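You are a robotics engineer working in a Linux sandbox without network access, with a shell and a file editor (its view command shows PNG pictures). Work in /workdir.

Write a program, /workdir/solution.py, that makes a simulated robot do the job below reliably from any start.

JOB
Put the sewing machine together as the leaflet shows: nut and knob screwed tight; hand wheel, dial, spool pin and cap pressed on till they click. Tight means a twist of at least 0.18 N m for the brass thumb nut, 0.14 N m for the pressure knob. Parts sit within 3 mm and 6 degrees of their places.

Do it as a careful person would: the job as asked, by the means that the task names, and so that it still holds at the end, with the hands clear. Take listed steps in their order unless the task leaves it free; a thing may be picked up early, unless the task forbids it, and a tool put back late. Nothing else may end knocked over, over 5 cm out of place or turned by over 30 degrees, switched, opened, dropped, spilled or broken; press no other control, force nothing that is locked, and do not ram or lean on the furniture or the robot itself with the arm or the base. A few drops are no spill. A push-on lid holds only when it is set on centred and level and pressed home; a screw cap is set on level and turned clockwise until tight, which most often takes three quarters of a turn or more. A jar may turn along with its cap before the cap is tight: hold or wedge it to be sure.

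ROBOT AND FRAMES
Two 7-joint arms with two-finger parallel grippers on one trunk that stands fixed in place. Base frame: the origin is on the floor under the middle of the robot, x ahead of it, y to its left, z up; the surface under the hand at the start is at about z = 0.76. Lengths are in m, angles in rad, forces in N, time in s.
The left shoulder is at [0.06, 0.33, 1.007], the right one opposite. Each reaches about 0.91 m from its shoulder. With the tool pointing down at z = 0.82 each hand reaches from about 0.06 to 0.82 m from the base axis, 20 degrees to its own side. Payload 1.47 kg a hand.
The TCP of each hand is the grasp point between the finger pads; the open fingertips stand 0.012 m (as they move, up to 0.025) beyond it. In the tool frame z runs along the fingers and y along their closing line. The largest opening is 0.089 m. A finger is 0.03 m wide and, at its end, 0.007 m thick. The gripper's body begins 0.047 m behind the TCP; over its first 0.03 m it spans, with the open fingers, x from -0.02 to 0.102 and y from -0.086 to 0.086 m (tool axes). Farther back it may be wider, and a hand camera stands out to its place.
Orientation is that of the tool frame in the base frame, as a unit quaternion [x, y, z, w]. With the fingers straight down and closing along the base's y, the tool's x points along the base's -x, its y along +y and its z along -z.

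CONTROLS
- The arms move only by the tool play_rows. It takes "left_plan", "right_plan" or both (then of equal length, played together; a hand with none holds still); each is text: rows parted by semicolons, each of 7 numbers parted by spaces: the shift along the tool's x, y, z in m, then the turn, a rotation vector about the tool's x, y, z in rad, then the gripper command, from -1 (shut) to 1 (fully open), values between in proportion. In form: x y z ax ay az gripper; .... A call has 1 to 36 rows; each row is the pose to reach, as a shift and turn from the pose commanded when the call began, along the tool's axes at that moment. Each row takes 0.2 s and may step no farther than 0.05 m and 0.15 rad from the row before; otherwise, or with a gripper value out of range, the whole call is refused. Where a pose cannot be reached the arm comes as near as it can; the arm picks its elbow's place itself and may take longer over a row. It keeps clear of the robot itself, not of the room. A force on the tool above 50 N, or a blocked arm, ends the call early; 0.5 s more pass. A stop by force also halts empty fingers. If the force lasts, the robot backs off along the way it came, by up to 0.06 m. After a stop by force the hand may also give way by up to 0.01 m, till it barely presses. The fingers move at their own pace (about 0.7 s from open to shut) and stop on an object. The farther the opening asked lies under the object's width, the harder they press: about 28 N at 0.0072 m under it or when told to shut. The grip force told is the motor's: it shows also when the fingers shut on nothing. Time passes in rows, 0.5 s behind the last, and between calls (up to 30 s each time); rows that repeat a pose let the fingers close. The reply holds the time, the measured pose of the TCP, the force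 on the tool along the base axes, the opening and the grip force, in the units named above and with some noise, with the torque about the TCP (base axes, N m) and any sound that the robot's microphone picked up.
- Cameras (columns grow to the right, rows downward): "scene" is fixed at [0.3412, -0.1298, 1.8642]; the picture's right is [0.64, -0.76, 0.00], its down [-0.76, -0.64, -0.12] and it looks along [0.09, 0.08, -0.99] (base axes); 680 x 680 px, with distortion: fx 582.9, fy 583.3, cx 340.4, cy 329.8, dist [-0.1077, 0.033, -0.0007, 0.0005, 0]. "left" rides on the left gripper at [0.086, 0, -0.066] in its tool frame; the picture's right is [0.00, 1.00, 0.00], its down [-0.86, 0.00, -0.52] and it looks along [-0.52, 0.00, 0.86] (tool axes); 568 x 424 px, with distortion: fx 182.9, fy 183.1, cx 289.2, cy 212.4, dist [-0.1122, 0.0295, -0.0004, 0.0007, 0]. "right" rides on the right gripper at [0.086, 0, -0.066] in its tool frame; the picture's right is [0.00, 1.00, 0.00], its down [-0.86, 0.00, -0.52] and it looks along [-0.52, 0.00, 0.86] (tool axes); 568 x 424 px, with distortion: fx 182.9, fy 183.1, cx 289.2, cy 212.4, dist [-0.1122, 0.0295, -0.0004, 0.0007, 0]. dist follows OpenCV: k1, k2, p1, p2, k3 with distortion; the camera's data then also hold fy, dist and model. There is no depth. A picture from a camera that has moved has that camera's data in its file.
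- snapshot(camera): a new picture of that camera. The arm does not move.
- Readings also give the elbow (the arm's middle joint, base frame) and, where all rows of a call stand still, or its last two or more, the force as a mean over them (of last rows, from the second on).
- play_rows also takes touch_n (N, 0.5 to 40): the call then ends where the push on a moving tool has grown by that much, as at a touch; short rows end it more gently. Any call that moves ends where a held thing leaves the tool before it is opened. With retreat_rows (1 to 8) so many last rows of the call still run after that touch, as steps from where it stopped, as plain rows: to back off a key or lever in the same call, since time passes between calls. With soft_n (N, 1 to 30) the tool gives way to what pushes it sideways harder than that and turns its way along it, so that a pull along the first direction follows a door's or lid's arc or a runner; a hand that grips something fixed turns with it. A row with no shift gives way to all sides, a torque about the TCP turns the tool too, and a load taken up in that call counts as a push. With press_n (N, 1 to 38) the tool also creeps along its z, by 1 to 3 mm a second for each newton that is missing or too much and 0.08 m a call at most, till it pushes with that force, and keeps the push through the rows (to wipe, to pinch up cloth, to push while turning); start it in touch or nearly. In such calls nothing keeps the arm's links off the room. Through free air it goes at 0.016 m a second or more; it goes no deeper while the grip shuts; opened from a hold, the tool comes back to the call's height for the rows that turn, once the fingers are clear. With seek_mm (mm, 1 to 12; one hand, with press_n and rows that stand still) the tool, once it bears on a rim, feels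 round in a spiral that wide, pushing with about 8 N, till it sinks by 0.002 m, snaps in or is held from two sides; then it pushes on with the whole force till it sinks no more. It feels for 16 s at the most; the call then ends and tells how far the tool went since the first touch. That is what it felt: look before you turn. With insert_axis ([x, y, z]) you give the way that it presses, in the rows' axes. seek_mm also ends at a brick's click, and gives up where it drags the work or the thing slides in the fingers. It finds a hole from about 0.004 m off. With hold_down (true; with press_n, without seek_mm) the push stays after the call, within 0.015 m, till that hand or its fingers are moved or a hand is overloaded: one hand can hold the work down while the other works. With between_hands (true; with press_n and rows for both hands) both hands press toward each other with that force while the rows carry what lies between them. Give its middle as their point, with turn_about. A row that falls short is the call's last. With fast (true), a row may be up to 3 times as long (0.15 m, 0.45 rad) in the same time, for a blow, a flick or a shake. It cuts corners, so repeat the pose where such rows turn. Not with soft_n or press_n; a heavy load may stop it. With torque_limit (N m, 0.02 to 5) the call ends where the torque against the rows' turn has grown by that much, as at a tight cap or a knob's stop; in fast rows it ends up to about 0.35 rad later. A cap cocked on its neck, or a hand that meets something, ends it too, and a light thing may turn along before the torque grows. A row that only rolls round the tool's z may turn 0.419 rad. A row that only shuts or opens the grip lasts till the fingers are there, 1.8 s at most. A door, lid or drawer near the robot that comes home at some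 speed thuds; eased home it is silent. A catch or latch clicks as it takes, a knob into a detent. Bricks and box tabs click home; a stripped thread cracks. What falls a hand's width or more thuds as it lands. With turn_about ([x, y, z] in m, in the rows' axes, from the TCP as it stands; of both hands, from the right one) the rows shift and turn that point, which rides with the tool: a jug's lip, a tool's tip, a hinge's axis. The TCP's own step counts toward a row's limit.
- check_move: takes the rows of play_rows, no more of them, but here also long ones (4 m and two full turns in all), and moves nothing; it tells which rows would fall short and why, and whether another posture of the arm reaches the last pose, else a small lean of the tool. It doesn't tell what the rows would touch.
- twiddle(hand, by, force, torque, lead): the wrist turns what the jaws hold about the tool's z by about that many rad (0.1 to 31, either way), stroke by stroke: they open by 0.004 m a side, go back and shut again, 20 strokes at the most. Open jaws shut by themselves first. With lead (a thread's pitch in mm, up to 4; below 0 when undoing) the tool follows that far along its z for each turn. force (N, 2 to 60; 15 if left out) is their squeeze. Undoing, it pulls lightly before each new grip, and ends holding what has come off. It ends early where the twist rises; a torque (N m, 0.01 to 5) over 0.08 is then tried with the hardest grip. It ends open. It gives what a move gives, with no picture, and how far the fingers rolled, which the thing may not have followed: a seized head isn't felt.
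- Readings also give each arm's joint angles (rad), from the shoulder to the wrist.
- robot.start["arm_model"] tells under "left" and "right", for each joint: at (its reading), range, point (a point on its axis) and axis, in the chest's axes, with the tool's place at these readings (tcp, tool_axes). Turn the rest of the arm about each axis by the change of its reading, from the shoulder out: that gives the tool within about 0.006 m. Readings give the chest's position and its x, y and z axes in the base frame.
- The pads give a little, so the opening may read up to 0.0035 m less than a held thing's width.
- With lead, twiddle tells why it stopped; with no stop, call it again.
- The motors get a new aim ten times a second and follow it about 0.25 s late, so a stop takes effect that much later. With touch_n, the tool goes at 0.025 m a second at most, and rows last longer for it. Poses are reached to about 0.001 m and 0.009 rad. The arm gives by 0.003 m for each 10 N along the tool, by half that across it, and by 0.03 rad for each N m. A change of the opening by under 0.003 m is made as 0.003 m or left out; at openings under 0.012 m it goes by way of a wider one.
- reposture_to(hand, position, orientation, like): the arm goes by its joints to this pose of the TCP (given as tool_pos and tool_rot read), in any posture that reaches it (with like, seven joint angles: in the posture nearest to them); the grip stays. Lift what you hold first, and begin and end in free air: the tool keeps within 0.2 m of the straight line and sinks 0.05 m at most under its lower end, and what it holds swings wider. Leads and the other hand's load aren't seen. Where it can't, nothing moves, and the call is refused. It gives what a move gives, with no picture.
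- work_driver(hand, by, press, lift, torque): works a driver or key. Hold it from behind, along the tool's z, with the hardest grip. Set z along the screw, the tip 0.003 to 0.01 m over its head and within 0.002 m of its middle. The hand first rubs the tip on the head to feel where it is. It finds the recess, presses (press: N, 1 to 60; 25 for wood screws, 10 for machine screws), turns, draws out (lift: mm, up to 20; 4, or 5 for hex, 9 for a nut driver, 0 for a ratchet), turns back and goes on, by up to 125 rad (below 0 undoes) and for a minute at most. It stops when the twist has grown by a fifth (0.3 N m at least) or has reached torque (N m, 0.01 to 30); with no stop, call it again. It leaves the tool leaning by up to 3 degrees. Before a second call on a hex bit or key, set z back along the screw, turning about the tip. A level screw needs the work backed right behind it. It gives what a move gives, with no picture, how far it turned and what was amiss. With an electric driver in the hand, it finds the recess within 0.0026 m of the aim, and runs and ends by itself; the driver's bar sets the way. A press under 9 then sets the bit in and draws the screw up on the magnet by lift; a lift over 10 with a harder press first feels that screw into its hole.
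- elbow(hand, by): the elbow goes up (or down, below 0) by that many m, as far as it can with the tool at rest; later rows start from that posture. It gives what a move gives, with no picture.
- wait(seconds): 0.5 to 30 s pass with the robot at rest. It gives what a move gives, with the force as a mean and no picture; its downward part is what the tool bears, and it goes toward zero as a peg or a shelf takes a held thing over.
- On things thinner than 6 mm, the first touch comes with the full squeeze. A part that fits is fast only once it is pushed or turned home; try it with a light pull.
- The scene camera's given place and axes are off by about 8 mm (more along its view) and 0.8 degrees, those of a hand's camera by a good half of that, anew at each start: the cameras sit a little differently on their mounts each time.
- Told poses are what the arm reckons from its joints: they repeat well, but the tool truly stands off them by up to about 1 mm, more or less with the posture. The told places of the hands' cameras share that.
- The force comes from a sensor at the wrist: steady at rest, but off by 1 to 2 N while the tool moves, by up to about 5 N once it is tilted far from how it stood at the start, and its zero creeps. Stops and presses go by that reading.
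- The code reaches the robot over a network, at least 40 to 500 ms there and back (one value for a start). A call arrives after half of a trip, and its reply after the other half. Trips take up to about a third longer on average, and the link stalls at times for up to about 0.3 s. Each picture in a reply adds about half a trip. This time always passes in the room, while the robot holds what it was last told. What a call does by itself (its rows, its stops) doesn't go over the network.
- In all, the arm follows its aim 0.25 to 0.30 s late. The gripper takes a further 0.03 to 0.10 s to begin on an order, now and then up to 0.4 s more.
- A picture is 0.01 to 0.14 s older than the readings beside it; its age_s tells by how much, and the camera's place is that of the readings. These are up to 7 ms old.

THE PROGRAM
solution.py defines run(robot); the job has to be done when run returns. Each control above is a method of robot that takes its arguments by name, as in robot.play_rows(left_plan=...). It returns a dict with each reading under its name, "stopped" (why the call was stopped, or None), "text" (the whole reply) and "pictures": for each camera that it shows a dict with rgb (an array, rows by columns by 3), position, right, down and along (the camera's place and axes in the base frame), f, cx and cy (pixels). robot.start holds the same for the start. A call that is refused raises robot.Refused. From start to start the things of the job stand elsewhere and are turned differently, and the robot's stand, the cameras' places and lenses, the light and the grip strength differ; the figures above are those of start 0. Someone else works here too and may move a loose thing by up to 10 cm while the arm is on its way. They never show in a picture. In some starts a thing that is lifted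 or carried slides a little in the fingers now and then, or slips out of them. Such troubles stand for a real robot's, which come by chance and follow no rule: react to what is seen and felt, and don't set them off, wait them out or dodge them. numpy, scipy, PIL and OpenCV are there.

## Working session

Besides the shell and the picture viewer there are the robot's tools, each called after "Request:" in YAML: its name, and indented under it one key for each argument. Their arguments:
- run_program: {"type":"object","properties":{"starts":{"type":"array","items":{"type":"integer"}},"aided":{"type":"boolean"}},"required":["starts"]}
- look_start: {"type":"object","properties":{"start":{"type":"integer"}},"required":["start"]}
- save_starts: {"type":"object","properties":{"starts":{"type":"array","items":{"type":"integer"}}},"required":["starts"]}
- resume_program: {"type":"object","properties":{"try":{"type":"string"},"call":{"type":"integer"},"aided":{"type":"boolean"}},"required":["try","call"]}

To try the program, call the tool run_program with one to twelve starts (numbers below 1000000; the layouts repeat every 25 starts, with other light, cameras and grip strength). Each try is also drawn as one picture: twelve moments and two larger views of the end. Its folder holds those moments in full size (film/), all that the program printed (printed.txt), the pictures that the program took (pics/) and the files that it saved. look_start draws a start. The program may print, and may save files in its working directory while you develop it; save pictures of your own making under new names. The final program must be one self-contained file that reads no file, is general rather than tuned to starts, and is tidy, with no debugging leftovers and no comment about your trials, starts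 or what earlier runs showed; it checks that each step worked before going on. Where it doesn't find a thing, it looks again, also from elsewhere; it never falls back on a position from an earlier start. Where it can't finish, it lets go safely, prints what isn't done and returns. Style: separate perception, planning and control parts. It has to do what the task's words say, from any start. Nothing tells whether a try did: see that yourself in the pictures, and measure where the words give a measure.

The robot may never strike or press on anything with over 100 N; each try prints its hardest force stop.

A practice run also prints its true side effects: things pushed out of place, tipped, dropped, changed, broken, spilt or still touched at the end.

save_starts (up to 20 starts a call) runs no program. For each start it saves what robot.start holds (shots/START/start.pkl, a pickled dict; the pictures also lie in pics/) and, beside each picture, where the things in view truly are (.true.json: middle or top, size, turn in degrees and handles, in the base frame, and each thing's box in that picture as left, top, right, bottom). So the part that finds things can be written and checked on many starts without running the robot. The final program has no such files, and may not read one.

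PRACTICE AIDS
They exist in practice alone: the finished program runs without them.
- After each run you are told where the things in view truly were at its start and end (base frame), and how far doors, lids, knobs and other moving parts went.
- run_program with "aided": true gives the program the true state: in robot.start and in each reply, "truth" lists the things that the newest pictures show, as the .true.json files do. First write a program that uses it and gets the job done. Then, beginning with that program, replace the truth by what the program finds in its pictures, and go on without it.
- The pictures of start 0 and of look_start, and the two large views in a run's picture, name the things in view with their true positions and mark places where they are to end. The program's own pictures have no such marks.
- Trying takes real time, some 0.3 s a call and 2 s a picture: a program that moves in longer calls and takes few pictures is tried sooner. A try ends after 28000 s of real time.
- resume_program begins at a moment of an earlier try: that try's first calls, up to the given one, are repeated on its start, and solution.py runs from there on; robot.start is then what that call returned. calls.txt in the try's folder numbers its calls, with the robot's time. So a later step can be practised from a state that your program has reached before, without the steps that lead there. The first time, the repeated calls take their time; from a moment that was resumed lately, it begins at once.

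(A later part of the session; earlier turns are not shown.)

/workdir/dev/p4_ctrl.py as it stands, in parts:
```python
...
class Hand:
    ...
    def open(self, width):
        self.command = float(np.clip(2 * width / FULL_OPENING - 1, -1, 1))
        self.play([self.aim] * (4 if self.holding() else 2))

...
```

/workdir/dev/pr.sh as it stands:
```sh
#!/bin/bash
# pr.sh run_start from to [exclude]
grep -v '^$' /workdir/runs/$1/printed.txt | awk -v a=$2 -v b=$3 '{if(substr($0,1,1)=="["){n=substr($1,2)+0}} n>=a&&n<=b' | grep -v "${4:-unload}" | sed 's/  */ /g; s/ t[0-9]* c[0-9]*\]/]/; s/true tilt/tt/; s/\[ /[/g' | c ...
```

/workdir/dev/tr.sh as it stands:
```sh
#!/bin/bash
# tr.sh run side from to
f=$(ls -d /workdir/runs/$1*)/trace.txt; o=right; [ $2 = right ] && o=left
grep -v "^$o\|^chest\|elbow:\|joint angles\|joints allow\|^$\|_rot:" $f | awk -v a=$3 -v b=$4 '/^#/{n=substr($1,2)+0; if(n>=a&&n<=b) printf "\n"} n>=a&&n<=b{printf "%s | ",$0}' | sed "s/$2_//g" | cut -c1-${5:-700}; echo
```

Request:
run_program:
  starts: [103,106,108,109,110,111,112,113]
  aided: true

```text
start 103: the program ran to its end; ended at 2251 s after 928 calls; force stops 0; side effects: none; picture: runs/021_start103/film.png
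truly, at the start (base frame, m): feed dog middle [0.451, 0.24, 0.777], turned -90.0 degrees; bobbin case middle [0.474, 0.191, 0.773], turned -100.0 degrees; pink bobbin middle [0.383, 0.172, 0.775], turned 97.0 degrees; pink bobbin middle [0.608, 0.401, 0.766], turned 104.0 degrees; needle plate middle [0.555, 0.195, 0.785], turned -90.0 degrees; machine arm middle [0.588, -0.001, 0.834], turned -90.0 degrees; top cover middle [0.33, 0.002, 0.79], turned -90.0 degrees; needle bar middle [0.565, 0.28, 0.836], turned -90.0 degrees; felt pad middle [0.33, -0.2, 0.779], turned -90.0 degrees; pink cotton reel middle [0.522, -0.285, 0.789], turned 57.0 degrees; brass thumb nut middle [0.267, 0.002, 0.767], turned -101.0 degrees; pressure knob middle [0.514, 0.292, 0.777], turned 150.0 degrees; hand wheel middle [0.566, -0.218, 0.805], turned -180.0 degrees; tension dial middle [0.325, 0.2, 0.783], turned -90.0 degrees; spool pin middle [0.565, -0.285, 0.805], turned -90.0 degrees; spool cap middle [0.26, -0.156, 0.766], turned -101.0 degrees
truly, at the end (base frame, m): pink bobbin middle [0.481, 0.012, 0.943], turned 72.0 degrees; needle plate middle [0.458, 0.086, 0.813], turned -91.0 degrees; machine arm middle [0.481, 0.0, 0.874], turned -92.0 degrees; top cover middle [0.48, -0.025, 0.937], turned -92.0 degrees; needle bar middle [0.47, 0.086, 0.884], turned 147.0 degrees; felt pad middle [0.48, -0.034, 0.94], turned 178.0 degrees; pink cotton reel middle [0.48, -0.033, 0.962], turned 69.0 degrees; brass thumb nut middle [0.477, -0.084, 0.941], turned -84.0 degrees; pressure knob middle [0.499, 0.085, 0.938], turned 169.0 degrees; hand wheel middle [0.476, -0.111, 0.899], turned 178.0 degrees; tension dial middle [0.453, 0.022, 0.904], turned 88.0 degrees; spool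 pin middle [0.479, -0.033, 0.959], turned -32.0 degrees; spool cap middle [0.479, -0.033, 0.989], turned 108.0 degrees; wrist strap middle [0.576, -0.43, 0.762]

start 106: the program ran to its end; ended at 2003 s after 837 calls; force stops 0; side effects: none; picture: runs/021_start106/film.png
truly, at the start (base frame, m): feed dog middle [0.501, 0.207, 0.777], turned -22.0 degrees; bobbin case middle [0.362, 0.183, 0.764], turned 170.0 degrees; pink bobbin middle [0.434, 0.193, 0.775], turned 176.0 degrees; pink bobbin middle [0.519, 0.164, 0.775], turned 166.0 degrees; needle plate middle [0.655, 0.145, 0.785], turned -90.0 degrees; machine arm middle [0.688, -0.051, 0.834], turned -90.0 degrees; top cover middle [0.43, -0.048, 0.79], turned -90.0 degrees; needle bar middle [0.665, 0.23, 0.836], turned -90.0 degrees; felt pad middle [0.43, -0.25, 0.779], turned -90.0 degrees; pink cotton reel middle [0.557, -0.345, 0.789], turned -81.0 degrees; brass thumb nut middle [0.364, -0.072, 0.767], turned 38.0 degrees; pressure knob middle [0.367, 0.24, 0.768], turned -85.0 degrees; hand wheel middle [0.666, -0.268, 0.805], turned -180.0 degrees; tension dial middle [0.425, 0.15, 0.783], turned -90.0 degrees; spool pin middle [0.665, -0.335, 0.805], turned -90.0 degrees; spool cap middle [0.399, -0.179, 0.775], turned 8.0 degrees
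truly, at the end (base frame, m): pink bobbin middle [0.574, -0.036, 0.943], turned -38.0 degrees; needle plate middle [0.552, 0.036, 0.813], turned -91.0 degrees; machine arm middle [0.575, -0.05, 0.874], turned -92.0 degrees; top cover middle [0.572, -0.075, 0.937], turned -92.0 degrees; needle bar middle [0.563, 0.036, 0.884], turned -48.0 degrees; felt pad middle [0.572, -0.083, 0.94], turned 178.0 degrees; pink cotton reel middle [0.573, -0.082, 0.962], turned 142.0 degrees; brass thumb nut middle [0.571, -0.134, 0.941], turned -126.0 degrees; pressure knob middle [0.592, 0.035, 0.938], turned -178.0 degrees; hand wheel middle [0.57, -0.161, 0.899], turned 179.0 degrees; tension dial middle [0.547, -0.028, 0.904], turned -92.0 degrees; spool pin middle [0.572, -0.083, 0.959], turned 43.0 degrees; spool cap middle [0.572, -0.083, 0.989], turned 81.0 degrees

start 108: the program ran to its end; ended at 1385 s after 786 calls; force stops 0; side effects: none; picture: runs/021_start108/film.png
truly, at the start (base frame, m): feed dog middle [0.58, 0.472, 0.768], turned 165.0 degrees; bobbin case middle [0.403, 0.37, 0.773], turned 77.0 degrees; pink bobbin middle [0.354, 0.242, 0.775], turned -63.0 degrees; pink bobbin middle [0.31, 0.341, 0.766], turned 54.0 degrees; needle plate middle [0.605, 0.295, 0.785], turned -90.0 degrees; machine arm middle [0.638, 0.099, 0.834], turned -90.0 degrees; top cover middle [0.38, 0.102, 0.79], turned -90.0 degrees; needle bar middle [0.615, 0.38, 0.836], turned -90.0 degrees; felt pad middle [0.38, -0.1, 0.779], turned -90.0 degrees; pink cotton reel middle [0.386, -0.147, 0.789], turned -120.0 degrees; brass thumb nut middle [0.536, -0.084, 0.776], turned -26.0 degrees; pressure knob middle [0.644, 0.518, 0.769], turned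 -53.0 degrees; hand wheel middle [0.616, -0.117, 0.805], turned -180.0 degrees; tension dial middle [0.375, 0.3, 0.783], turned -90.0 degrees; spool pin middle [0.615, -0.185, 0.805], turned -90.0 degrees; spool cap middle [0.466, -0.094, 0.775], turned -122.0 degrees
truly, at the end (base frame, m): pink bobbin middle [0.354, 0.242, 0.775], turned -63.0 degrees; needle plate middle [0.494, 0.186, 0.813], turned -90.0 degrees; machine arm middle [0.517, 0.1, 0.874], turned -89.0 degrees; top cover middle [0.476, 0.35, 0.777], turned -120.0 degrees; needle bar middle [0.615, 0.38, 0.836], turned -90.0 degrees; felt pad middle [0.38, -0.1, 0.779], turned -90.0 degrees; pink cotton reel middle [0.386, -0.147, 0.789], turned -120.0 degrees; brass thumb nut middle [0.536, -0.084, 0.776], turned -26.0 degrees; pressure knob middle [0.644, 0.518, 0.769], turned -53.0 degrees; hand wheel middle [0.616, -0.117, 0.805], turned -180.0 degrees; tension dial middle [0.375, 0.3, 0.783], turned -90.0 degrees; spool pin middle [0.615, -0.185, 0.805], turned -90.0 degrees; spool cap middle [0.466, -0.094, 0.775], turned -122.0 degrees

start 109: the program ran to its end; ended at 1450 s after 511 calls; force stops 0; side effects: none; picture: runs/021_start109/film.png
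truly, at the start (base frame, m): feed dog middle [0.456, 0.354, 0.777], turned -77.0 degrees; bobbin case middle [0.328, 0.207, 0.77], turned 0.0 degrees; pink bobbin middle [0.69, 0.475, 0.766], turned 31.0 degrees; pink bobbin middle [0.59, 0.447, 0.771], turned 71.0 degrees; needle plate middle [0.605, 0.295, 0.785], turned -90.0 degrees; machine arm middle [0.639, 0.099, 0.834], turned -90.0 degrees; top cover middle [0.38, 0.102, 0.79], turned -90.0 degrees; needle bar middle [0.615, 0.38, 0.836], turned -90.0 degrees; felt pad middle [0.38, -0.1, 0.779], turned -90.0 degrees; pink cotton reel middle [0.565, -0.191, 0.789], turned 171.0 degrees; brass thumb nut middle [0.397, -0.034, 0.776], turned 36.0 degrees; pressure knob middle [0.674, 0.411, 0.777], turned -26.0 degrees; hand wheel middle [0.616, -0.118, 0.805], turned -180.0 degrees; tension dial middle [0.375, 0.3, 0.783], turned -90.0 degrees; spool pin middle [0.615, -0.185, 0.805], turned -90.0 degrees; spool cap middle [0.498, -0.091, 0.775], turned 149.0 degrees
truly, at the end (base frame, m): pink bobbin middle [0.59, 0.447, 0.771], turned 72.0 degrees; needle plate middle [0.501, 0.185, 0.813], turned -90.0 degrees; machine arm middle [0.523, 0.099, 0.874], turned -92.0 degrees; top cover middle [0.521, 0.075, 0.937], turned -92.0 degrees; needle bar middle [0.51, 0.186, 0.884], turned 27.0 degrees; felt pad middle [0.38, -0.1, 0.779], turned -90.0 degrees; pink cotton reel middle [0.565, -0.191, 0.789], turned 171.0 degrees; brass thumb nut middle [0.519, 0.015, 0.941], turned -5.0 degrees; pressure knob middle [0.54, 0.185, 0.938], turned -162.0 degrees; hand wheel middle [0.616, -0.118, 0.805], turned -180.0 degrees; tension dial middle [0.375, 0.299, 0.783], turned -92.0 degrees; spool pin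 middle [0.521, 0.067, 0.959], turned 28.0 degrees; spool cap middle [0.498, -0.091, 0.775], turned 149.0 degrees

start 110: the program ran to its end; ended at 1874 s after 705 calls; force stops 0; side effects: none; picture: runs/021_start110/film.png
truly, at the start (base frame, m): feed dog middle [0.363, 0.115, 0.768], turned -63.0 degrees; bobbin case middle [0.415, 0.252, 0.773], turned -137.0 degrees; pink bobbin middle [0.674, 0.322, 0.775], turned 42.0 degrees; pink bobbin middle [0.382, 0.35, 0.766], turned 159.0 degrees; needle plate middle [0.655, 0.195, 0.785], turned -90.0 degrees; machine arm middle [0.688, -0.001, 0.834], turned -90.0 degrees; top cover middle [0.43, 0.002, 0.79], turned -90.0 degrees; needle bar middle [0.665, 0.28, 0.836], turned -90.0 degrees; felt pad middle [0.43, -0.2, 0.779], turned -90.0 degrees; pink cotton reel middle [0.567, -0.318, 0.789], turned -127.0 degrees; brass thumb nut middle [0.409, -0.13, 0.776], turned -171.0 degrees; pressure knob middle [0.521, 0.185, 0.777], turned -113.0 degrees; hand wheel middle [0.666, -0.218, 0.805], turned -180.0 degrees; tension dial middle [0.425, 0.2, 0.783], turned -90.0 degrees; spool pin middle [0.665, -0.285, 0.805], turned -90.0 degrees; spool cap middle [0.451, -0.138, 0.775], turned -169.0 degrees
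truly, at the end (base frame, m): pink bobbin middle [0.571, 0.013, 0.943], turned 125.0 degrees; needle plate middle [0.549, 0.085, 0.813], turned -90.0 degrees; machine arm middle [0.572, 0.0, 0.874], turned -91.0 degrees; top cover middle [0.57, -0.025, 0.937], turned -91.0 degrees; needle bar middle [0.558, 0.087, 0.883], turned 134.0 degrees; felt pad middle [0.57, -0.033, 0.94], turned 148.0 degrees; pink cotton reel middle [0.57, -0.033, 0.962], turned 52.0 degrees; brass thumb nut middle [0.569, -0.084, 0.941], turned -153.0 degrees; pressure knob middle [0.588, 0.086, 0.938], turned -130.0 degrees; hand wheel middle [0.569, -0.111, 0.899], turned 179.0 degrees; tension dial middle [0.544, 0.021, 0.904], turned -91.0 degrees; spool pin middle [0.57, -0.033, 0.959], turned 148.0 degrees; spool cap middle [0.57, -0.033, 0.989], turned 40.0 degrees

start 111: the program ran to its end; ended at 2287 s after 769 calls; force stops 0; side effects: none; picture: runs/021_start111/film.png
truly, at the start (base frame, m): feed dog middle [0.522, 0.125, 0.777], turned 127.0 degrees; bobbin case middle [0.344, 0.222, 0.773], turned 68.0 degrees; pink bobbin middle [0.578, 0.249, 0.775], turned -32.0 degrees; pink bobbin middle [0.371, 0.072, 0.775], turned 78.0 degrees; needle plate middle [0.605, 0.145, 0.785], turned -90.0 degrees; machine arm middle [0.638, -0.051, 0.834], turned -90.0 degrees; top cover middle [0.38, -0.048, 0.79], turned -90.0 degrees; needle bar middle [0.615, 0.23, 0.836], turned -90.0 degrees; felt pad middle [0.38, -0.25, 0.779], turned -90.0 degrees; pink cotton reel middle [0.564, -0.356, 0.789], turned 82.0 degrees; brass thumb nut middle [0.327, -0.109, 0.771], turned 68.0 degrees; pressure knob middle [0.591, 0.368, 0.768], turned 41.0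 degrees; hand wheel middle [0.616, -0.268, 0.805], turned -180.0 degrees; tension dial middle [0.375, 0.15, 0.783], turned -90.0 degrees; spool pin middle [0.615, -0.335, 0.805], turned -90.0 degrees; spool cap middle [0.577, -0.216, 0.775], turned 6.0 degrees
truly, at the end (base frame, m): pink bobbin middle [0.371, 0.072, 0.775], turned 78.0 degrees; needle plate middle [0.5, 0.034, 0.813], turned -90.0 degrees; machine arm middle [0.523, -0.051, 0.874], turned -92.0 degrees; top cover middle [0.521, -0.075, 0.937], turned -91.0 degrees; needle bar middle [0.51, 0.035, 0.884], turned -153.0 degrees; felt pad middle [0.38, -0.25, 0.779], turned -90.0 degrees; pink cotton reel middle [0.564, -0.356, 0.789], turned 82.0 degrees; brass thumb nut middle [0.519, -0.135, 0.941], turned 131.0 degrees; pressure knob middle [0.54, 0.034, 0.938], turned 54.0 degrees; hand wheel middle [0.616, -0.268, 0.805], turned -180.0 degrees; tension dial middle [0.547, 0.011, 0.823], turned -83.0 degrees; spool pin middle [0.521, -0.083, 0.959], turned 134.0 degrees; spool cap middle [0.577, -0.216, 0.775], turned 6.0 degrees

start 112: the program ran to its end; ended at 1764 s after 682 calls; force stops 0; side effects: none; picture: runs/021_start112/film.png
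truly, at the start (base frame, m): feed dog middle [0.377, 0.122, 0.774], turned 41.0 degrees; bobbin case middle [0.389, 0.258, 0.773], turned 6.0 degrees; pink bobbin middle [0.36, 0.075, 0.766], turned 135.0 degrees; pink bobbin middle [0.709, 0.314, 0.775], turned 62.0 degrees; needle plate middle [0.655, 0.195, 0.785], turned -90.0 degrees; machine arm middle [0.688, -0.001, 0.834], turned -90.0 degrees; top cover middle [0.409, -0.067, 0.788], turned -76.0 degrees; needle bar middle [0.665, 0.28, 0.836], turned -90.0 degrees; felt pad middle [0.43, -0.2, 0.779], turned -90.0 degrees; pink cotton reel middle [0.572, -0.314, 0.789], turned 156.0 degrees; brass thumb nut middle [0.591, -0.203, 0.776], turned 110.0 degrees; pressure knob middle [0.475, 0.186, 0.777], turned 100.0 degrees; hand wheel middle [0.666, -0.218, 0.805], turned -180.0 degrees; tension dial middle [0.425, 0.2, 0.783], turned -90.0 degrees; spool pin middle [0.665, -0.285, 0.805], turned -90.0 degrees; spool cap middle [0.493, -0.2, 0.775], turned -90.0 degrees
truly, at the end (base frame, m): pink bobbin middle [0.572, 0.014, 0.943], turned 58.0 degrees; needle plate middle [0.55, 0.086, 0.813], turned -91.0 degrees; machine arm middle [0.573, 0.0, 0.874], turned -92.0 degrees; top cover middle [0.571, -0.024, 0.937], turned -92.0 degrees; needle bar middle [0.56, 0.086, 0.884], turned -92.0 degrees; felt pad middle [0.57, -0.032, 0.94], turned 103.0 degrees; pink cotton reel middle [0.57, -0.032, 0.962], turned 155.0 degrees; brass thumb nut middle [0.569, -0.084, 0.941], turned 143.0 degrees; pressure knob middle [0.589, 0.086, 0.938], turned -51.0 degrees; hand wheel middle [0.568, -0.111, 0.899], turned 178.0 degrees; tension dial middle [0.544, 0.022, 0.904], turned -92.0 degrees; spool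 pin middle [0.57, -0.032, 0.959], turned -152.0 degrees; spool cap middle [0.57, -0.032, 0.989], turned 133.0 degrees

start 113: the program ran to its end; ended at 4185 s after 1184 calls; force stops 0; side effects: sm dial on the floor; picture: runs/021_start113/film.png
truly, at the start (base frame, m): feed dog middle [0.617, 0.428, 0.777], turned -5.0 degrees; bobbin case middle [0.412, 0.254, 0.773], turned -104.0 degrees; pink bobbin middle [0.418, 0.35, 0.775], turned 65.0 degrees; pink bobbin middle [0.359, 0.275, 0.766], turned -14.0 degrees; needle plate middle [0.655, 0.295, 0.785], turned -90.0 degrees; machine arm middle [0.689, 0.099, 0.834], turned -90.0 degrees; top cover middle [0.431, 0.137, 0.79], turned -91.0 degrees; needle bar middle [0.665, 0.38, 0.836], turned -90.0 degrees; felt pad middle [0.43, -0.1, 0.779], turned -90.0 degrees; pink cotton reel middle [0.611, -0.22, 0.789], turned -132.0 degrees; brass thumb nut middle [0.374, -0.059, 0.769], turned -103.0 degrees; pressure knob middle [0.7, 0.435, 0.777], turned -138.0 degrees; hand wheel middle [0.666, -0.118, 0.805], turned -180.0 degrees; tension dial middle [0.425, 0.3, 0.783], turned -90.0 degrees; spool pin middle [0.665, -0.185, 0.805], turned -90.0 degrees; spool cap middle [0.417, -0.008, 0.775], turned -65.0 degrees
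truly, at the end (base frame, m): pink bobbin middle [0.359, 0.275, 0.766], turned -14.0 degrees; needle plate middle [0.55, 0.184, 0.813], turned -90.0 degrees; machine arm middle [0.573, 0.099, 0.874], turned -92.0 degrees; top cover middle [0.572, 0.074, 0.937], turned -92.0 degrees; needle bar middle [0.56, 0.185, 0.884], turned -92.0 degrees; felt pad middle [0.43, -0.1, 0.779], turned -90.0 degrees; pink cotton reel middle [0.557, -0.212, 0.789], turned -124.0 degrees; brass thumb nut middle [0.569, 0.015, 0.941], turned -98.0 degrees; pressure knob middle [0.59, 0.184, 0.938], turned 47.0 degrees; hand wheel middle [0.666, -0.118, 0.805], turned -180.0 degrees; spool pin middle [0.572, 0.066, 0.959], turned -61.0 degrees; spool cap middle [0.417, -0.008, 0.775], turned -65.0 degrees
```

```bash
cd /workdir; for s in 103 106 108 109 110 111 112 113; do echo "== $s"; grep -a "TROUBLE\|ALL DONE\|Trouble:\|Error" runs/021_start$s/printed.txt | cut -c1-140; done
```

```text
== 103
[213 t495 c108] TROUBLE machine arm it would not go in
[927 t2242 c267] ALL DONE
== 106
[107 t248 c52] TROUBLE bobbin case the fingers met something on the way
[121 t278 c57] TROUBLE bobbin case the fingers met something on the way
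[300 t671 c117] TROUBLE machine arm it slipped out of the fingers
[346 t758 c125] TROUBLE top cover it slipped out of the fingers
[363 t791 c132] TROUBLE top cover it slipped out of the fingers
[834 t1989 c222] ALL DONE
== 108
[223 t494 c190] TROUBLE top cover it slipped out of the fingers
[266 t586 c219] TROUBLE top cover it would not go in
[309 t655 c224] TROUBLE top cover it would not go in
[422 t801 c229] TROUBLE top cover it would not go in
[466 t874 c237] TROUBLE top cover it would not go in
[532 t977 c242] TROUBLE top cover it would not go in
[602 t1078 c246] TROUBLE top cover it would not go in
[693 t1213 c251] TROUBLE top cover it would not go in
<run_path>.Trouble: top cover: it does not stay in its place
== 109
[142 t349 c81] TROUBLE lower bobbin it slipped out of the fingers
[503 t1423 c159] TROUBLE tension dial the left hand has no clear way
ValueError: zero-size array to reduction operation minimum which has no identity
== 110
[703 t1861 c299] ALL DONE
== 111
[569 t1585 c274] TROUBLE tension dial it was not found
[628 t1812 c368] TROUBLE tension dial it was not found
[682 t1997 c455] TROUBLE tension dial it was not found
[734 t2195 c521] TROUBLE tension dial there is no way to hold it
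[741 t2219 c527] TROUBLE tension dial there is no way to hold it
[746 t2233 c530] TROUBLE tension dial there is no way to hold it
[751 t2243 c533] TROUBLE tension dial there is no way to hold it
[755 t2251 c536] TROUBLE tension dial there is no way to hold it
[759 t2260 c539] TROUBLE tension dial there is no way to hold it
[763 t2267 c542] TROUBLE tension dial there is no way to hold it
[767 t2278 c545] TROUBLE tension dial there is no way to hold it
<run_path>.Trouble: tension dial: there is no way to hold it
== 112
[312 t855 c174] TROUBLE pressure knob it has moved
[680 t1751 c262] ALL DONE
== 113
[596 t1777 c288] TROUBLE tension dial it was not found
[661 t2043 c372] TROUBLE tension dial it was not found
[721 t2268 c464] TROUBLE tension dial it was not found
[779 t2487 c566] TROUBLE tension dial it was not found
[836 t2720 c664] TROUBLE tension dial it was not found
[893 t2947 c751] TROUBLE tension dial it was not found
[950 t3184 c867] TROUBLE tension dial it was not found
[1007 t3425 c965] TROUBLE tension dial it was not found
[1064 t3663 c1071] TROUBLE tension dial it was not found
[1121 t3903 c1174] TROUBLE tension dial it was not found
[1182 t4175 c1269] TROUBLE tension dial it was not found
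<run_path>.Trouble: tension dial: it was not found
```

```bash
cd /workdir; for s in 109 111 113; do n=$(grep -a "===== tension dial" runs/021_start$s/printed.txt | sed 's/\[\([0-9]*\) .*/\1/'); echo "== $s $n"; dev/pr.sh 021_start$s $n $((n+48)) "unload\|search" 190 | head -48; done; grep -a -A12 Traceback runs/021_start109/printed.txt
```

```text
== 109 431
[431] examine spool pin 3 0.7 0.6 1.0 536.29 at [518.1 66.7 958.2] tilt 0.0 ERR [0.1 -0.3 -0.8] tt 0
[431] misplacement spool pin [-0.17 -0.47 0.75] 0.17
[431] misplacement spool pin [-0.17 -0.47 0.75] 0.17
[431] == checkpoint spool pin
[431] ===== tension dial
[435] examine tension dial 2 0.78 0.78 0.88 350.19 at [374.7 299.8 783.5] tilt 86.0 ERR [-0.3 -0.2 0.5] tt 90
[435] misplacement tension dial [-117.11 179.53 -119.13] 5.16
[435] misplacement tension dial [-117.11 179.53 -119.13] 5.16
[435] plan left True False 1.27 [-20.87 0. 16.4 ] [-0. -90. -0.]
[439] hover 0.71 172.24 [0.6 0.3 -0. -0. -0. -0. ] at [375.3 300.1 783.4] tilt 86.0 ERR [0.3 0.1 0.4] tt 90
[443] shut 27.6 27.8 [-0.04 -0.3 -0.43] [-0. -0.2 0.1 0. -0.1 0.1] 24.6
[444] gripped 0.63 148.31 [-0.6 -0.2 0. 0. -0.8 0.2] at [374.6 299.6 783.4] tilt 86.8 ERR [-0.4 -0.4 0.4] tt 90
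[446] load 27.6 0.64 177.74 [0.5 0.1 -0.2 0. 1.8 0.2] at [376. 299.5 818.2] tilt 88.5 ERR [1. -0.5 0.2] tt 90
[446] now at [375.3 299.6 818. ] tilt 86.4 ERR [0.3 -0.4 -0. ] tt 90
[448] load 27.6 0.5 80.07 [-0. 0. -0.1 0. -0.9 0.1] at [469.5 120.2 902.2] tilt 90.3 ERR [0.5 0.2 0.2] tt 94
[448] now at [469.3 120.1 901.8] tilt 90.8 ERR [0.3 0.1 -0.2] tt 94
[448] machine machine arm 0.69 2102.07 [-0.2 -0.7 0.2 0. 0. -0. ]
[450] felt True 8.41 [-8.4 0.4 0.1 -0.1 0.1 0. ] [-0.2 -0.2 -0.1]
[451] felt True 8.41 [-8.4 0.5 0.1 -0.1 0.1 0. ] [-0.2 0.1 -0.1]
[452] seek [-1. 0.6 1.8 0.8 2.7 -0.6] [-5.76 0.68 1.2 ] stopped in row 12 (left hand): it sank and bears again, or is held from two sides; the commanded pose is now the measured one
[453] felt True 0.99 [-1. 0.6 1.8 0.8 2.7 -0.6] [-1.5 -0.1 -0.6]
[454] seated (np.float64(0.2839715448047349), np.float64(17.901127170389355), array([-2.3, 0.1, 1.4, 0.9, 3.6, -0.4]), 'at [489.5 120.5 904.3] tilt 87.3 ERR [-0.5 0.5 0.3] tt 91')
[454] press 0.0 0.0 [0. 0. 0. 0. 0. 0.] [0. 0. 0.] 
[455] press 1.31 0.11 [0.1 0. -0. -0.1 0.2 0.1] [-1.33 -0.34 0.7 ] 
[456] press 4.44 0.41 [0.4 0. -0. 0. 0.4 0. ] [-4.45 1.13 2.04] 
[457] press 6.5 0.61 [0.6 -0.2 -0.1 0. 0.5 -0.1] [-6.52 1.27 3.12] 
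[458] press 5.53 0.81 [0.8 -0.2 -0.1 0. 0.5 -0.1] [-5.53 0.83 1.2 ] 
[459] press 7.13 1.01 [1. -0.1 -0.1 0.1 0.7 -0.2] [-7.15 0.72 2.08] 
[460] press 7.84 1.6 [1.6 0.2 -0. 0.1 0.8 -0.1] [-7.86 0.14 1. ] 
[461] press 11.2 1.91 [1.9 0.2 0.1 0.1 0.9 -0.3] [-11.21 1.74 2.49] 
[462] press 11.39 2.21 [2.2 0. -0.1 0.1 0.9 -0.3] [-11.39 1.79 2.46] 
[463] press 12.41 2.41 [2.4 0. -0.1 0.2 1.1 -0.4] [-12.4 1.44 1.02] 
[464] press 14.34 2.5 [2.5 0.3 0.1 0.2 1.1 -0.4] [-14.34 1.44 1.55] 
[465] press 13.54 3.92 [3.9 0. 0.7 0.2 1.2 -0.5] [-13.53 0.91 0.41] 
[466] press 14.6 5.32 [5.3 0.4 1.2 0.2 1.2 -0.5] [-14.61 1.44 2.46] 
[467] press 14.21 5.62 [5.6 0.4 1.3 0.2 1.2 -0.5] [-14.21 1.73 1.77] 
[468] press 14.2 6.43 [6.4 0.2 1.5 0.1 1.2 -0.7] [-14.22 0.67 1.82] 
[469] press 14.08 8.03 [8. 0.2 2.1 0.1 1.2 -0.7] [-14.1 0.49 1.46] 
[470] press 14.08 8.84 [8.8 0.2 2.6 0.1 1.2 -0.7] [-14.09 0.53 1.29] 
[471] press 14.06 10.15 [10.1 0.4 3.2 0.1 1.2 -0.7] [-14.1 -0.12 1.88] 
== 111 454
[454] examine spool pin 3 0.62 0.52 1.0 493.0 at [517.3 -84. 957.5] tilt 0.0 ERR [0.3 0. -1.5] tt 0
[454] misplacement spool pin [-1.15 -1.33 -0.65] 0.88
[454] misplacement spool pin [-1.15 -1.33 -0.65] 0.88
[454] == checkpoint spool pin
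[454] ===== tension dial
[461] examine tension dial 2 0.8 0.77 0.95 336.36 at [377.2 150.8 784.4] tilt 90.0 ERR [2.2 0.8 1.4] tt 90
[461] misplacement tension dial [-113.99 181.12 -118.57] 0.94
[461] misplacement tension dial [-113.99 181.12 -118.57] 0.94
[461] plan left True False 1.24 [-20.87 0. 16.4 ] [-0. -90. -0.]
[464] hover 0.73 176.61 [0.3 -0.1 0. 0. 0. 0. ] at [377.5 150.6 784.4] tilt 90.0 ERR [2.5 0.6 1.4] tt 90
[468] shut 27.5 27.8 [-0.14 0.01 0.7 ] [0.5 0.1 -0.1 -0. -0.1 0.1] 25.0
[469] gripped 0.6 168.62 [-0.4 0.1 0. 0. 0. 0. ] at [377.1 150.8 784.4] tilt 90.0 ERR [2.1 0.8 1.4] tt 90
[471] load 27.5 0.68 183.39 [0.2 0. -0.1 -0. 0.6 0.1] at [378.1 150.8 821. ] tilt 88.9 ERR [3.1 0.8 3. ] tt 90
[471] now at [377.7 150.7 819.9] tilt 90.0 ERR [2.7 0.7 1.9] tt 90
[473] load 27.5 0.55 94.5 [-0.1 0.2 -2.2 0. -1.4 -0. ] at [469.4 -29.5 905.5] tilt 87.9 ERR [2.4 1.5 3.5] tt 91
[473] now at [469.2 -29.9 904.5] tilt 89.6 ERR [2.2 1.1 2.5] tt 91
[473] machine machine arm 0.61 1890.41 [0.5 -0. 0.8 0. -0. -0. ]
[476] felt True 7.53 [-7.5 0. 0.4 -0. 0. 0. ] [-0.4 0. 0.5]
[477] felt True 7.43 [-7.4 0.1 0.4 -0. 0. 0. ] [-0.4 0. 0.6]
[478] seek [0.1 0.6 2. 0.6 1.8 -0.5] [-5.89 0.63 2.39] stopped in row 12 (left hand): it sank and bears again, or is held from two sides; the commanded pose is now the measured one
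[479] felt True -0.09 [0.1 0.5 1.9 0.6 1.8 -0.6] [-1.2 -0.1 0.6]
[480] seated (np.float64(0.35342214714221915), np.float64(23.819498602773017), array([-0.7, 0.7, 2.9, 0.6, 3.5, -1.2]), 'at [490.6 -29.5 906.2] tilt 87.3')
[480] press 0.0 0.0 [0. 0. 0. 0. 0. 0.] [0. 0. 0.] 
[481] press 2.36 0.25 [0.3 0. -0.4 0.1 0.1 0. ] [-2.36 1.49 0.88] 
[482] press 3.85 0.45 [0.5 0. -0.4 0.1 0.2 0. ] [-3.86 1.54 1.45] 
[483] press 5.31 0.65 [0.7 0.1 -0.3 0.1 0.3 -0.1] [-5.33 1.34 1.94] 
[484] press 5.54 0.65 [0.7 0.2 -0.2 0.1 0.4 -0.3] [-5.55 0.6 0.71] 
[485] press 7.52 0.85 [0.9 0.2 -0.2 0.2 0.4 -0.1] [-7.52 2.35 1.74] 
[486] press 8.83 1.05 [1.1 0.3 -0.2 0.2 0.5 -0.3] [-8.84 2.26 2.14] 
[487] press 9.33 1.35 [1.4 0.2 -0.1 0.2 0.6 -0.4] [-9.33 1.46 1.02] 
[488] press 10.54 1.65 [1.7 0.3 -0.1 0.2 0.7 -0.4] [-10.55 1.19 1.26] 
[489] press 10.54 1.85 [1.9 0.4 -0.1 0.2 0.7 -0.4] [-10.55 1.16 1.19] 
[490] press 11.05 2.35 [2.4 0.6 -0.1 0.2 0.8 -0.5] [-11.05 0.4 -0.01] 
[491] press 13.78 2.85 [2.9 0.6 0. 0.3 0.9 -0.6] [-13.78 2.09 0.89] 
[492] press 14.01 2.95 [3. 0.5 0.2 0.3 1. -0.7] [-14. 2.19 0.85] 
[493] press 14.31 4.16 [4.2 0.5 0.5 0.3 1. -0.7] [-14.31 1.69 1.15] 
[494] press 14.33 5.06 [5.1 0.7 0.7 0.3 1. -0.8] [-14.33 1.61 1.12] 
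[495] press 14.25 5.66 [5.7 0.5 0.6 0.2 1. -0.8] [-14.26 0.98 0.84] 
[496] press 14.59 7.07 [7.1 0.9 1.4 0.2 1. -0.8] [-14.61 1.24 1.68] 
[497] press 14.32 7.67 [7.7 0.8 1.5 0.2 1.1 -0.8] [-14.33 1.08 0.92] 
[498] press 14.7 9.37 [9.4 1. 1.9 0.2 1.1 -0.8] [-14.71 1.34 1.58] 
== 113 479
[479] refresh bed 0.78 4003.08 [0.4 0.1 0. 0. 0. -0.2] False
[479] refresh machine arm 0.76 2787.25 [-0.2 0.1 -0. 0.1 0.1 0. ] at [566.9 98.1 874.5] tilt 0.3 ERR [-1.1 0.1 0.5] tt 0
[479] refresh top cover 0.79 1691.83 [-0. 0. -0. -0. 0. -0.1] at [567.4 74. 938.1] tilt 0.2 ERR [0.4 -0. 1.1] tt 0
[479] examine spool pin 2 0.75 0.66 1.0 341.34 at [567.2 65.8 958.7] tilt 0.0 ERR [0.2 -0.2 -0.3] tt 0
[479] misplacement spool pin [-0.09 -0.14 0.49] 0.22
[479] misplacement spool pin [-0.09 -0.14 0.49] 0.22
[479] == checkpoint spool pin
[479] ===== tension dial
[483] examine tension dial 2 0.78 0.77 0.89 394.89 at [425.3 300.5 783.7] tilt 88.3 ERR [0.3 0.5 0.7] tt 90
[483] misplacement tension dial [-115.05 181.43 -119.28] 2.08
[483] misplacement tension dial [-115.05 181.43 -119.28] 2.08
[483] plan left True False 1.25 [-20.87 0. 16.4 ] [-0. -90. -0.]
[486] hover 0.74 177.37 [0.5 0.1 0. -0. 0. -0. ] at [425.8 300.6 783.7] tilt 88.3 ERR [0.8 0.6 0.7] tt 90
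[490] shut 27.6 27.8 [-0.59 -0.31 -0.04] [-0.1 -0.3 0.1 -0.1 -0.1 0. ] 28.3
[491] gripped 0.61 164.06 [-0.6 0.1 0.1 -0. 0.7 0.1] at [425.2 300.3 783.8] tilt 87.6 ERR [0.2 -0.7 0.8] tt 90
[493] load 27.6 0.68 178.16 [0.3 -0. -0.3 0. 0.9 0.1] at [426.1 300.4 819.8] tilt 88.8 ERR [1.1 -0.6 1.8] tt 90
[493] now at [425.4 300.3 818.5] tilt 88.3 ERR [0.4 -0.7 0.5] tt 90
[495] load 27.6 0.58 130.73 [-0. 0. -0.2 0. -1. -0.2] at [518.5 120.1 904. ] tilt 89.2 ERR [0.5 0.1 2. ] tt 92
[495] now at [518.3 119.7 902.7] tilt 90.6 ERR [0.3 -0.3 0.7] tt 92
[495] machine machine arm 0.69 1800.18 [-0.1 -0.6 0.2 0. 0. 0. ]
[498] felt True 8.28 [-8.3 0. 0.1 -0. 0.2 -0.2] [-0.9 -0.2 -0.4]
[499] felt True 8.38 [-8.4 0. -0. -0. 0.2 -0.2] [-0.8 -0.2 -0.2]
[500] seek [-1. 0.3 1.4 0.3 1.9 -0.2] [-6.76 0.47 1.21] stopped in row 11 (left hand): it sank and bears again, or is held from two sides; the commanded pose is now the measured one
[501] felt True 0.98 [-1. 0.2 1.4 0.3 2. -0.3] [-1.5 -0.4 -0.4]
[502] seated (np.float64(0.451336607546834), np.float64(33.99995391724799), array([-2.2, -0.3, 1.6, 0.3, 3.3, 0.1]), 'at [538.2 118.8 904.8] tilt 86.9 ERR [0.2 -0.2 0.8] tt 90')
[502] press 0.0 0.0 [0. 0. 0. 0. 0. 0.] [0. 0. 0.] 
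[503] press 1.88 -0.21 [-0.2 0. -0.2 -0. 0.1 -0. ] [-1.88 0.33 0.78] 
[504] press 4.3 -0.01 [-0. 0. -0.2 -0. 0.3 -0.2] [-4.3 0.71 1.55] 
[505] press 6.63 0.19 [0.2 0. -0.2 -0. 0.3 -0.2] [-6.63 1.09 2.29] 
[506] press 7.82 0.49 [0.5 0.1 0.1 0.1 0.4 -0.3] [-7.82 1.08 1.21] 
[507] press 7.85 0.69 [0.7 0.1 0.1 0.1 0.4 -0.3] [-7.85 1.04 1.11] 
[508] press 9.78 0.99 [1. 0.2 0.1 0.1 0.5 -0.3] [-9.78 1.31 1.9 ] 
[509] press 11.49 1.39 [1.4 0.1 0. 0.1 0.8 -0.3] [-11.48 2.55 1.53] 
[510] press 12.42 1.89 [1.9 0.2 0. 0.1 0.8 -0.5] [-12.42 1.44 1.74] 
[511] press 12.51 2.48 [2.5 0.5 0.2 0.1 0.9 -0.5] [-12.51 1.37 1.73] 
[512] press 13.64 2.98 [3. 0.5 0.2 0.1 1.1 -0.5] [-13.63 1.32 0.86] 
[513] press 13.88 3.38 [3.4 0.5 0.2 0.1 1.1 -0.5] [-13.87 1.38 0.79] 
[514] press 14.5 4.79 [4.8 0.4 0.6 0.1 1.1 -0.5] [-14.5 1.28 1.74] 
[515] press 14.63 5.79 [5.8 0.5 1. 0.1 1.1 -0.6] [-14.63 1.24 1.77] 
[516] press 14.59 6.79 [6.8 0.6 1.3 0.1 1.1 -0.6] [-14.59 1.22 1.7 ] 
[517] press 14.35 6.89 [6.9 0.7 1.1 0.1 1.1 -0.6] [-14.35 1.22 1.32] 
[518] press 14.53 7.99 [8. 0.9 1.5 0.1 1.1 -0.6] [-14.53 1.14 1.73] 
[519] press 14.35 9.29 [9.3 0.9 2.1 0.1 1.2 -0.8] [-14.35 0.93 1.33] 
[520] press 14.24 10.29 [10.3 1.3 2.4 0.1 1.2 -0.8] [-14.24 -0.06 0.97] 
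Traceback (most recent call last):
  File "solution.py", line 1234, in identify
    views = best_views(views, spot, others, 4)
  File "solution.py", line 1111, in best_views
    while len(chosen) < count and costs.min() < 0.6:
                                  ~~~~~~~~~^^
ValueError: zero-size array to reduction operation minimum which has no identity
```

```bash
cd /workdir; python - <<'E'
import glob,re
for f in sorted(glob.glob('runs/019*/printed.txt')+glob.glob('runs/02[01]*/printed.txt')):
    part=None; last=None; out=[]; prev=None
    L=[l for l in open(f,errors='ignore') if l.strip()]
    seq=[]
    for l in L+['x']:
        m=re.search(r'===== (.*)',l)
        if m: part=m.group(1).split()[-1]
        m=re.search(r'\] press (\S+) (\S+) .*\] ?(\D*)$',l)
        if m: seq.append((float(m.group(1)),float(m.group(2)),m.group(3).strip()))
        elif seq:
            out.append(f"{part}:{max(s[0] for s in seq):.1f}N/{seq[-1][1]:.1f}{'*' if 'snap' in seq[-1][2] else '-'}"); seq=[]
    print(f.split('/')[1],' '.join(out))
E
dev/pr.sh 021_start113 520 600 "unload\|search\|press\|refresh" 170 | head -30;  dev/pr.sh 021_start109 471 511 "unload\|search\|press\|refresh" 170 | head -30
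```

```text
019_start29 
019_start50 pin:9.0N/16.6* dial:14.0N/18.1* wheel:20.0N/23.6- wheel:13.0N/15.7* cap:6.0N/8.6*
019_start51 
019_start64 pin:12.0N/15.1* dial:9.0N/14.1* wheel:17.0N/18.8* cap:0.0N/0.0*
019_start69 pin:11.0N/15.0* dial:10.0N/14.5* wheel:14.0N/15.9* cap:18.0N/9.4-
020_start76 pin:10.0N/15.0* dial:9.0N/15.1* wheel:10.0N/14.5*
020_start77 
020_start79 
020_start80 pin:12.0N/14.7* dial:17.0N/20.1- dial:18.0N/20.1- dial:17.0N/19.9- dial:11.0N/15.4*
020_start82 pin:10.0N/14.5* dial:11.0N/15.8* wheel:15.0N/18.1* cap:6.0N/8.4*
020_start91 pin:13.0N/13.9* dial:12.0N/18.0* wheel:14.0N/17.0* cap:8.0N/9.9*
020_start93 pin:11.0N/14.9* dial:14.0N/18.3* wheel:13.0N/18.3* cap:7.0N/9.9*
020_start95 pin:11.0N/14.9* dial:10.0N/14.8* wheel:16.0N/17.6* cap:6.0N/7.5*
021_start103 pin:14.5N/1.3* dial:14.3N/10.8- dial:14.5N/10.7- dial:15.3N/12.0- dial:14.8N/9.0* wheel:16.8N/3.0* cap:8.7N/1.3*
021_start106 pin:13.9N/1.1* dial:14.4N/10.3- dial:15.0N/11.6* wheel:17.8N/5.9* cap:8.6N/1.3*
021_start108 
021_start109 pin:14.2N/1.2* dial:14.6N/10.2-
021_start110 pin:13.9N/1.3* dial:13.7N/3.4* wheel:15.0N/3.1* cap:9.7N/1.5*
021_start111 pin:0.0N/0.0* dial:14.7N/9.4-
021_start112 pin:13.5N/1.3* dial:16.1N/8.6* wheel:15.4N/2.8* cap:9.4N/1.6*
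021_start113 pin:13.4N/1.3* dial:14.6N/10.3-
[533] examine tension dial 3 0.17 0.18 0.14 159.79 at [573. 117.6 827.6] tilt 96.6 ERR [144. -426.4 812.6] tt 180
[540] examine tension dial 3 0.19 0.21 0.15 215.94 at [559.9 129.2 822.8] tilt 99.0 ERR [130.9 -414.8 807.8] tt 180
[546] examine tension dial 3 0.2 0.21 0.17 535.73 at [424.6 300. 782.5] tilt 84.3 ERR [-4.4 -244. 767.5] tt 180
[563] examine tension dial 3 0.3 0.34 0.19 580.12 at [557. -214. 784.3] tilt 8.9 ERR [128. -758. 769.3] tt 180
[574] elbow 0.03 [0.27 -0.83 0.26 3.02 0.58 0.77 2.04] [-0.3 0.2 -0.2 -0. 0.2 -0.1] None 1693.7
[596] TROUBLE tension dial it was not found
[598] elbow 0.01 [0.08 -0.64 -0.23 2.09 -0.14 1.68 1.45] [0.3 0.3 0.1 -0.1 0.1 0.2] None 1812.7
[485] examine tension dial 3 0.26 0.35 0.14 133.35 at [513.1 136.1 818.2] tilt 90.0 ERR [-104.9 43.1 36.2] tt 39
[492] elbow 0.04 [0.22 0.77 0.33 1.34 -0.62 1.05 -1.59] [0. 0.2 0.2 -0.1 -0. 0. ] None 1405.3
[493] examine tension dial 3 0.72 0.68 0.84 561.4 at [618.5 93.2 781.9] tilt 35.1 ERR [0.5 0.2 -0.1] tt 39
[493] misplacement tension dial [122.6 -26.93 -121.02] 56.35
[493] misplacement tension dial [122.6 -26.93 -121.02] 56.35
[493] plan left True False 4.9 [-10.1 0. 31.46] [0. -45. 0.]
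[496] hover 0.67 158.28 [0.3 0.1 -0. 0. -0. 0. ] at [618.7 93.3 781.9] tilt 35.1 ERR [0.7 0.3 -0.1] tt 39
[500] shut 28.1 27.8 [-0.08 -0.3 -0.28] [0.1 0.1 -0.7 -0.1 -0.1 -0.1] 24.6
[501] gripped 0.61 111.74 [-0. 0.5 0. 0.1 -1.2 0.2] at [618.6 93.7 781.9] tilt 36.2 ERR [0.6 -0.3 -0.1] tt 39
[503] load 28.1 0.6 109.91 [0. 0.1 0.1 -0.2 0.3 0.2] at [618.7 93.4 818. ] tilt 36.4 ERR [0.7 -0.6 1. ] tt 39
[503] now at [618.6 93.7 817.7] tilt 36.3 ERR [0.6 -0.3 0.7] tt 39
[503] TROUBLE tension dial the left hand has no clear way
[505] load 28.1 0.7 110.88 [0.7 -0. -0.7 -0.2 0.5 0.2] at [375.2 299.1 820.2] tilt 90.2 ERR [0.2 0.1 1.2] tt 93
[505] now at [375.4 299.4 818.8] tilt 89.9 ERR [0.4 0.4 -0.2] tt 93
[509] look the left hand has no clear way
[509] look the left hand has no clear way
[509] look the left hand has no clear way
[509] look the left hand has no clear way
[509] look the left hand has no clear way
[509] look the left hand has no clear way
[509] look the left hand has no clear way
[509] look the left hand has no clear way
[509] look the left hand has no clear way
[509] look the left hand has no clear way
[509] look the left hand has no clear way
[509] look the left hand has no clear way
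Traceback (most recent call last):
 File "solution.py", line 1234, in identify
 views = best_views(views, spot, others, 4)
 File "solution.py", line 1111, in best_views
```

```bash
cd /workdir; dev/pr.sh 021_start113 520 527 "xxx" 170 | head; dev/tr.sh 021_start113 left 520 528 420; dev/tr.sh 021_start109 left 503 509 520; grep -a -A14 "^#50[6-9]" runs/021_start109/trace.txt | grep "joint ang\|tool_" | head
```

```text
[520] press 14.24 10.29 [10.3 1.3 2.4 0.1 1.2 -0.8] [-14.24 -0.06 0.97] 
[521] unload [-7.5 -2.7 -4.2 0.1 1.2 -0.6] [-12.9 0.22 -1.35] 
[522] unload [-5. -2.6 -4.6 0.1 0.8 -0.6] [-8.73 -0.89 -2.8 ] 
[523] unload [-3.1 -2.6 -4. 0.1 0.6 -0.5] [-4.25 -1.56 -4.28] 
[524] unload [-1.9 -2.2 -3.2 -0. 0.5 -0.4] [-2.56 -1.57 -3.44] 

#520 play_rows {'plan': '3 rows .. 0.00099 -0.00008 -0.00034 0.00000 0.00000 0.00000 -1.00000'} | t: 1505.7 | tool_pos: [0.5377, 0.126, 0.9273] | force: [-15.6, -0.4, 0.5] | mean force: [-15.74, -0.46, 0.57] | torque: [0.03, 0.24, -0.08] | grip_width: 0.0276 | grasp_force: 27.9 | 
#521 play_rows {'plan': '3 rows .. -0.00335 0.00007 -0.00008 0.00000 0.00000 0.00000 -1.00000'} | t: 1507.2 | tool_pos: [0.5342, 0.1257, 0.9259] | force: [-14.4, 0.0, -1.7] | mean force: [-14.4, -0.18, -1.75] | torque: [0.05, 0.19, -0.08] | grip_width: 0.0276 | grasp_force: 27.9 | 
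#522 play_rows {'plan': '3 rows .. -0.00307 -0.00010 0.00035 0.00000 0.00000 0.00000 -1.00000'} | t: 1508.7 | tool_pos: [0.5336, 0.1258, 0.9252] | force: [-9.8, -1.4, -3.2] | mean force: [-10.23, -1.29, -3.2] | torque: [0.04, 0.11, -0.1] | grip_width: 0.0276 | grasp_force: 28.0 | 
#523 play_rows {'plan': '3 rows .. -0.00223 0.00003 0.00066 0.00000 0.00000 0.00000 -1.00000'} | t: 1510.3 | tool_pos: [0.5333, 0.1257, 0.9252] | force: [-5.8, -2.1, -4.6] | mean force: [-5.75, -1.96, -4.68] | torque: [0.05, 0.06, -0.09] | grip_width: 0.0276 | grasp_force: 28.1 | 
#524 play_rows {'plan': '3 rows .. -0.00132 0.00008 0.00095 0.00000 0.00000 0.00000 -1.00000'} | t: 1511.8 | tool_pos: [0.5331, 0.1257, 0.9252] | force: [-4.0, -2.0, -3.8] | mean force: [-4.06, -1.97, -3.84] | torque: [0.03, 0.03, -0.09] | grip_width: 0.0276 | grasp_force: 28.4 | 
#525 play_rows {'plan': '7 rows .. -0.02758 -0.00013 0.00089 0.00000 0.00000 0.00000 -1.00000', 'touch_n': 15.0} | t: 1513.4 | tool_pos: [0.5302, 0.126, 0.926] | force: [-1.3, -1.0, -0.9] | torque: [0.0, -0.09, 0.03] | grip_width: 0.0276 | grasp_force: 27.8 | stopped in row 3 (left hand): the force on the tool changed by as much as was asked; the commanded pose now lies on the row's line, as far along as the tool got
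#526 play_rows {'plan': '4 rows .. 0.00000 0.00000 0.00000 0.00000 0.00000 0.00000 -0.30787'} | t: 1515.4 | tool_pos: [0.5304, 0.1261, 0.9259] | force: [-0.9, -0.2, -0.2] | mean force: [-0.81, -0.43, -0.27] | torque: [0.03, -0.11, 0.06] | grip_width: 0.0308 | grasp_force: 0.0 | 
#527 play_rows {'plan': '5 rows .. -0.00094 -0.00000 -0.02999 0.00000 0.00000 0.00000 -0.30787'} | t: 1517.3 | tool_pos: [0.53, 0.1338, 0.955] | force: [-0.7, -0.7, -0.3] | mean force: [-0.84, -0.51, -0.06] | torque: [0.1, -0.07, 0.04] | grip_width: 0.0308 | grasp_force: 0.0 | heard: thud, thud | 
#528 play_rows {'plan': '11 rows .. -0.02972 -0.00744 -0.01060 0.26043 -0.07225 0.76952 -0.30787'} | t: 1520.6 | tool_pos: [0.5005, 0.1439, 0.9638] | force: [-0.8, -0.3, 0.0] | torque: [0.06, -0.11, 0.0] | grip_width: 0.0308 | grasp_force: 0.1 | 


#503 snapshot {'camera': 'left'} | 
#504 play_rows {'plan': '30 rows .. -0.31854 -0.01250 0.09787 0.12740 0.81286 -0.58276 -1.00000'} | t: 1431.9 | tool_pos: [0.3485, 0.2966, 0.8287] | force: [0.4, 0.0, -1.1] | torque: [0.04, -0.03, 0.03] | grip_width: 0.0281 | grasp_force: 25.2 | 
#505 snapshot {'camera': 'left'} | 
#506 play_rows {'plan': '4 rows .. -0.01145 0.00395 0.01210 -0.00224 0.00132 0.00178 -1.00000'} | t: 1434.0 | tool_pos: [0.3479, 0.2975, 0.8117] | force: [0.5, 0.0, -1.2] | mean force: [0.53, 0.06, -1.21] | torque: [0.03, -0.04, 0.02] | grip_width: 0.0281 | grasp_force: 25.3 | 
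#507 play_rows {'plan': '17 rows .. -0.01626 0.00649 0.01727 0.00081 0.00024 -0.00175 -1.00000', 'touch_n': 2.5} | t: 1436.6 | tool_pos: [0.3483, 0.297, 0.8011] | force: [-0.1, 0.1, -0.5] | torque: [0.04, -0.09, 0.02] | grip_width: 0.0281 | grasp_force: 25.0 | stopped in row 10 (left hand): the force on the tool changed by as much as was asked; the commanded pose now lies on the row's line, as far along as the tool got | 
#508 play_rows {'plan': '4 rows .. 0.00000 0.00000 0.00000 0.00000 0.00000 0.00000 -0.18876'} | t: 1438.3 | tool_pos: [0.3486, 0.297, 0.8018] | force: [1.9, 0.8, 1.5] | mean force: [1.04, 0.8, 1.04] | torque: [0.03, -0.09, 0.06] | grip_width: 0.0363 | grasp_force: 0.1 | 
#509 play_rows {'plan': '5 rows .. 0.02081 0.00000 -0.02161 0.00000 0.00000 0.00000 -0.18876'} | t: 1440.1 | tool_pos: [0.3481, 0.2896, 0.83] | force: [0.1, -0.2, -0.9] | mean force: [0.15, -0.27, -0.88] | torque: [0.06, -0.07, 0.04] | grip_width: 0.0368 | grasp_force: 0.2 | 

left_tool_pos: [0.3479, 0.2975, 0.8117]
left_tool_rot: [0.919, -0.059, 0.372, -0.118]
left_joint angles: [0.534, -0.506, -0.445, 3.128, -2.218, 0.532, 2.032]
right_tool_pos: [0.3323, -0.4136, 1.1363]
right_tool_rot: [0.709, -0.705, 0.0, 0.001]
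left_tool_pos: [0.3483, 0.297, 0.8011]
left_tool_rot: [0.919, -0.059, 0.372, -0.118]
left_joint angles: [0.586, -0.429, -0.464, 3.11, -2.279, 0.562, 2.138]
right_tool_pos: [0.3321, -0.4137, 1.1364]
right_tool_rot: [0.709, -0.705, 0.0, 0.001]
```

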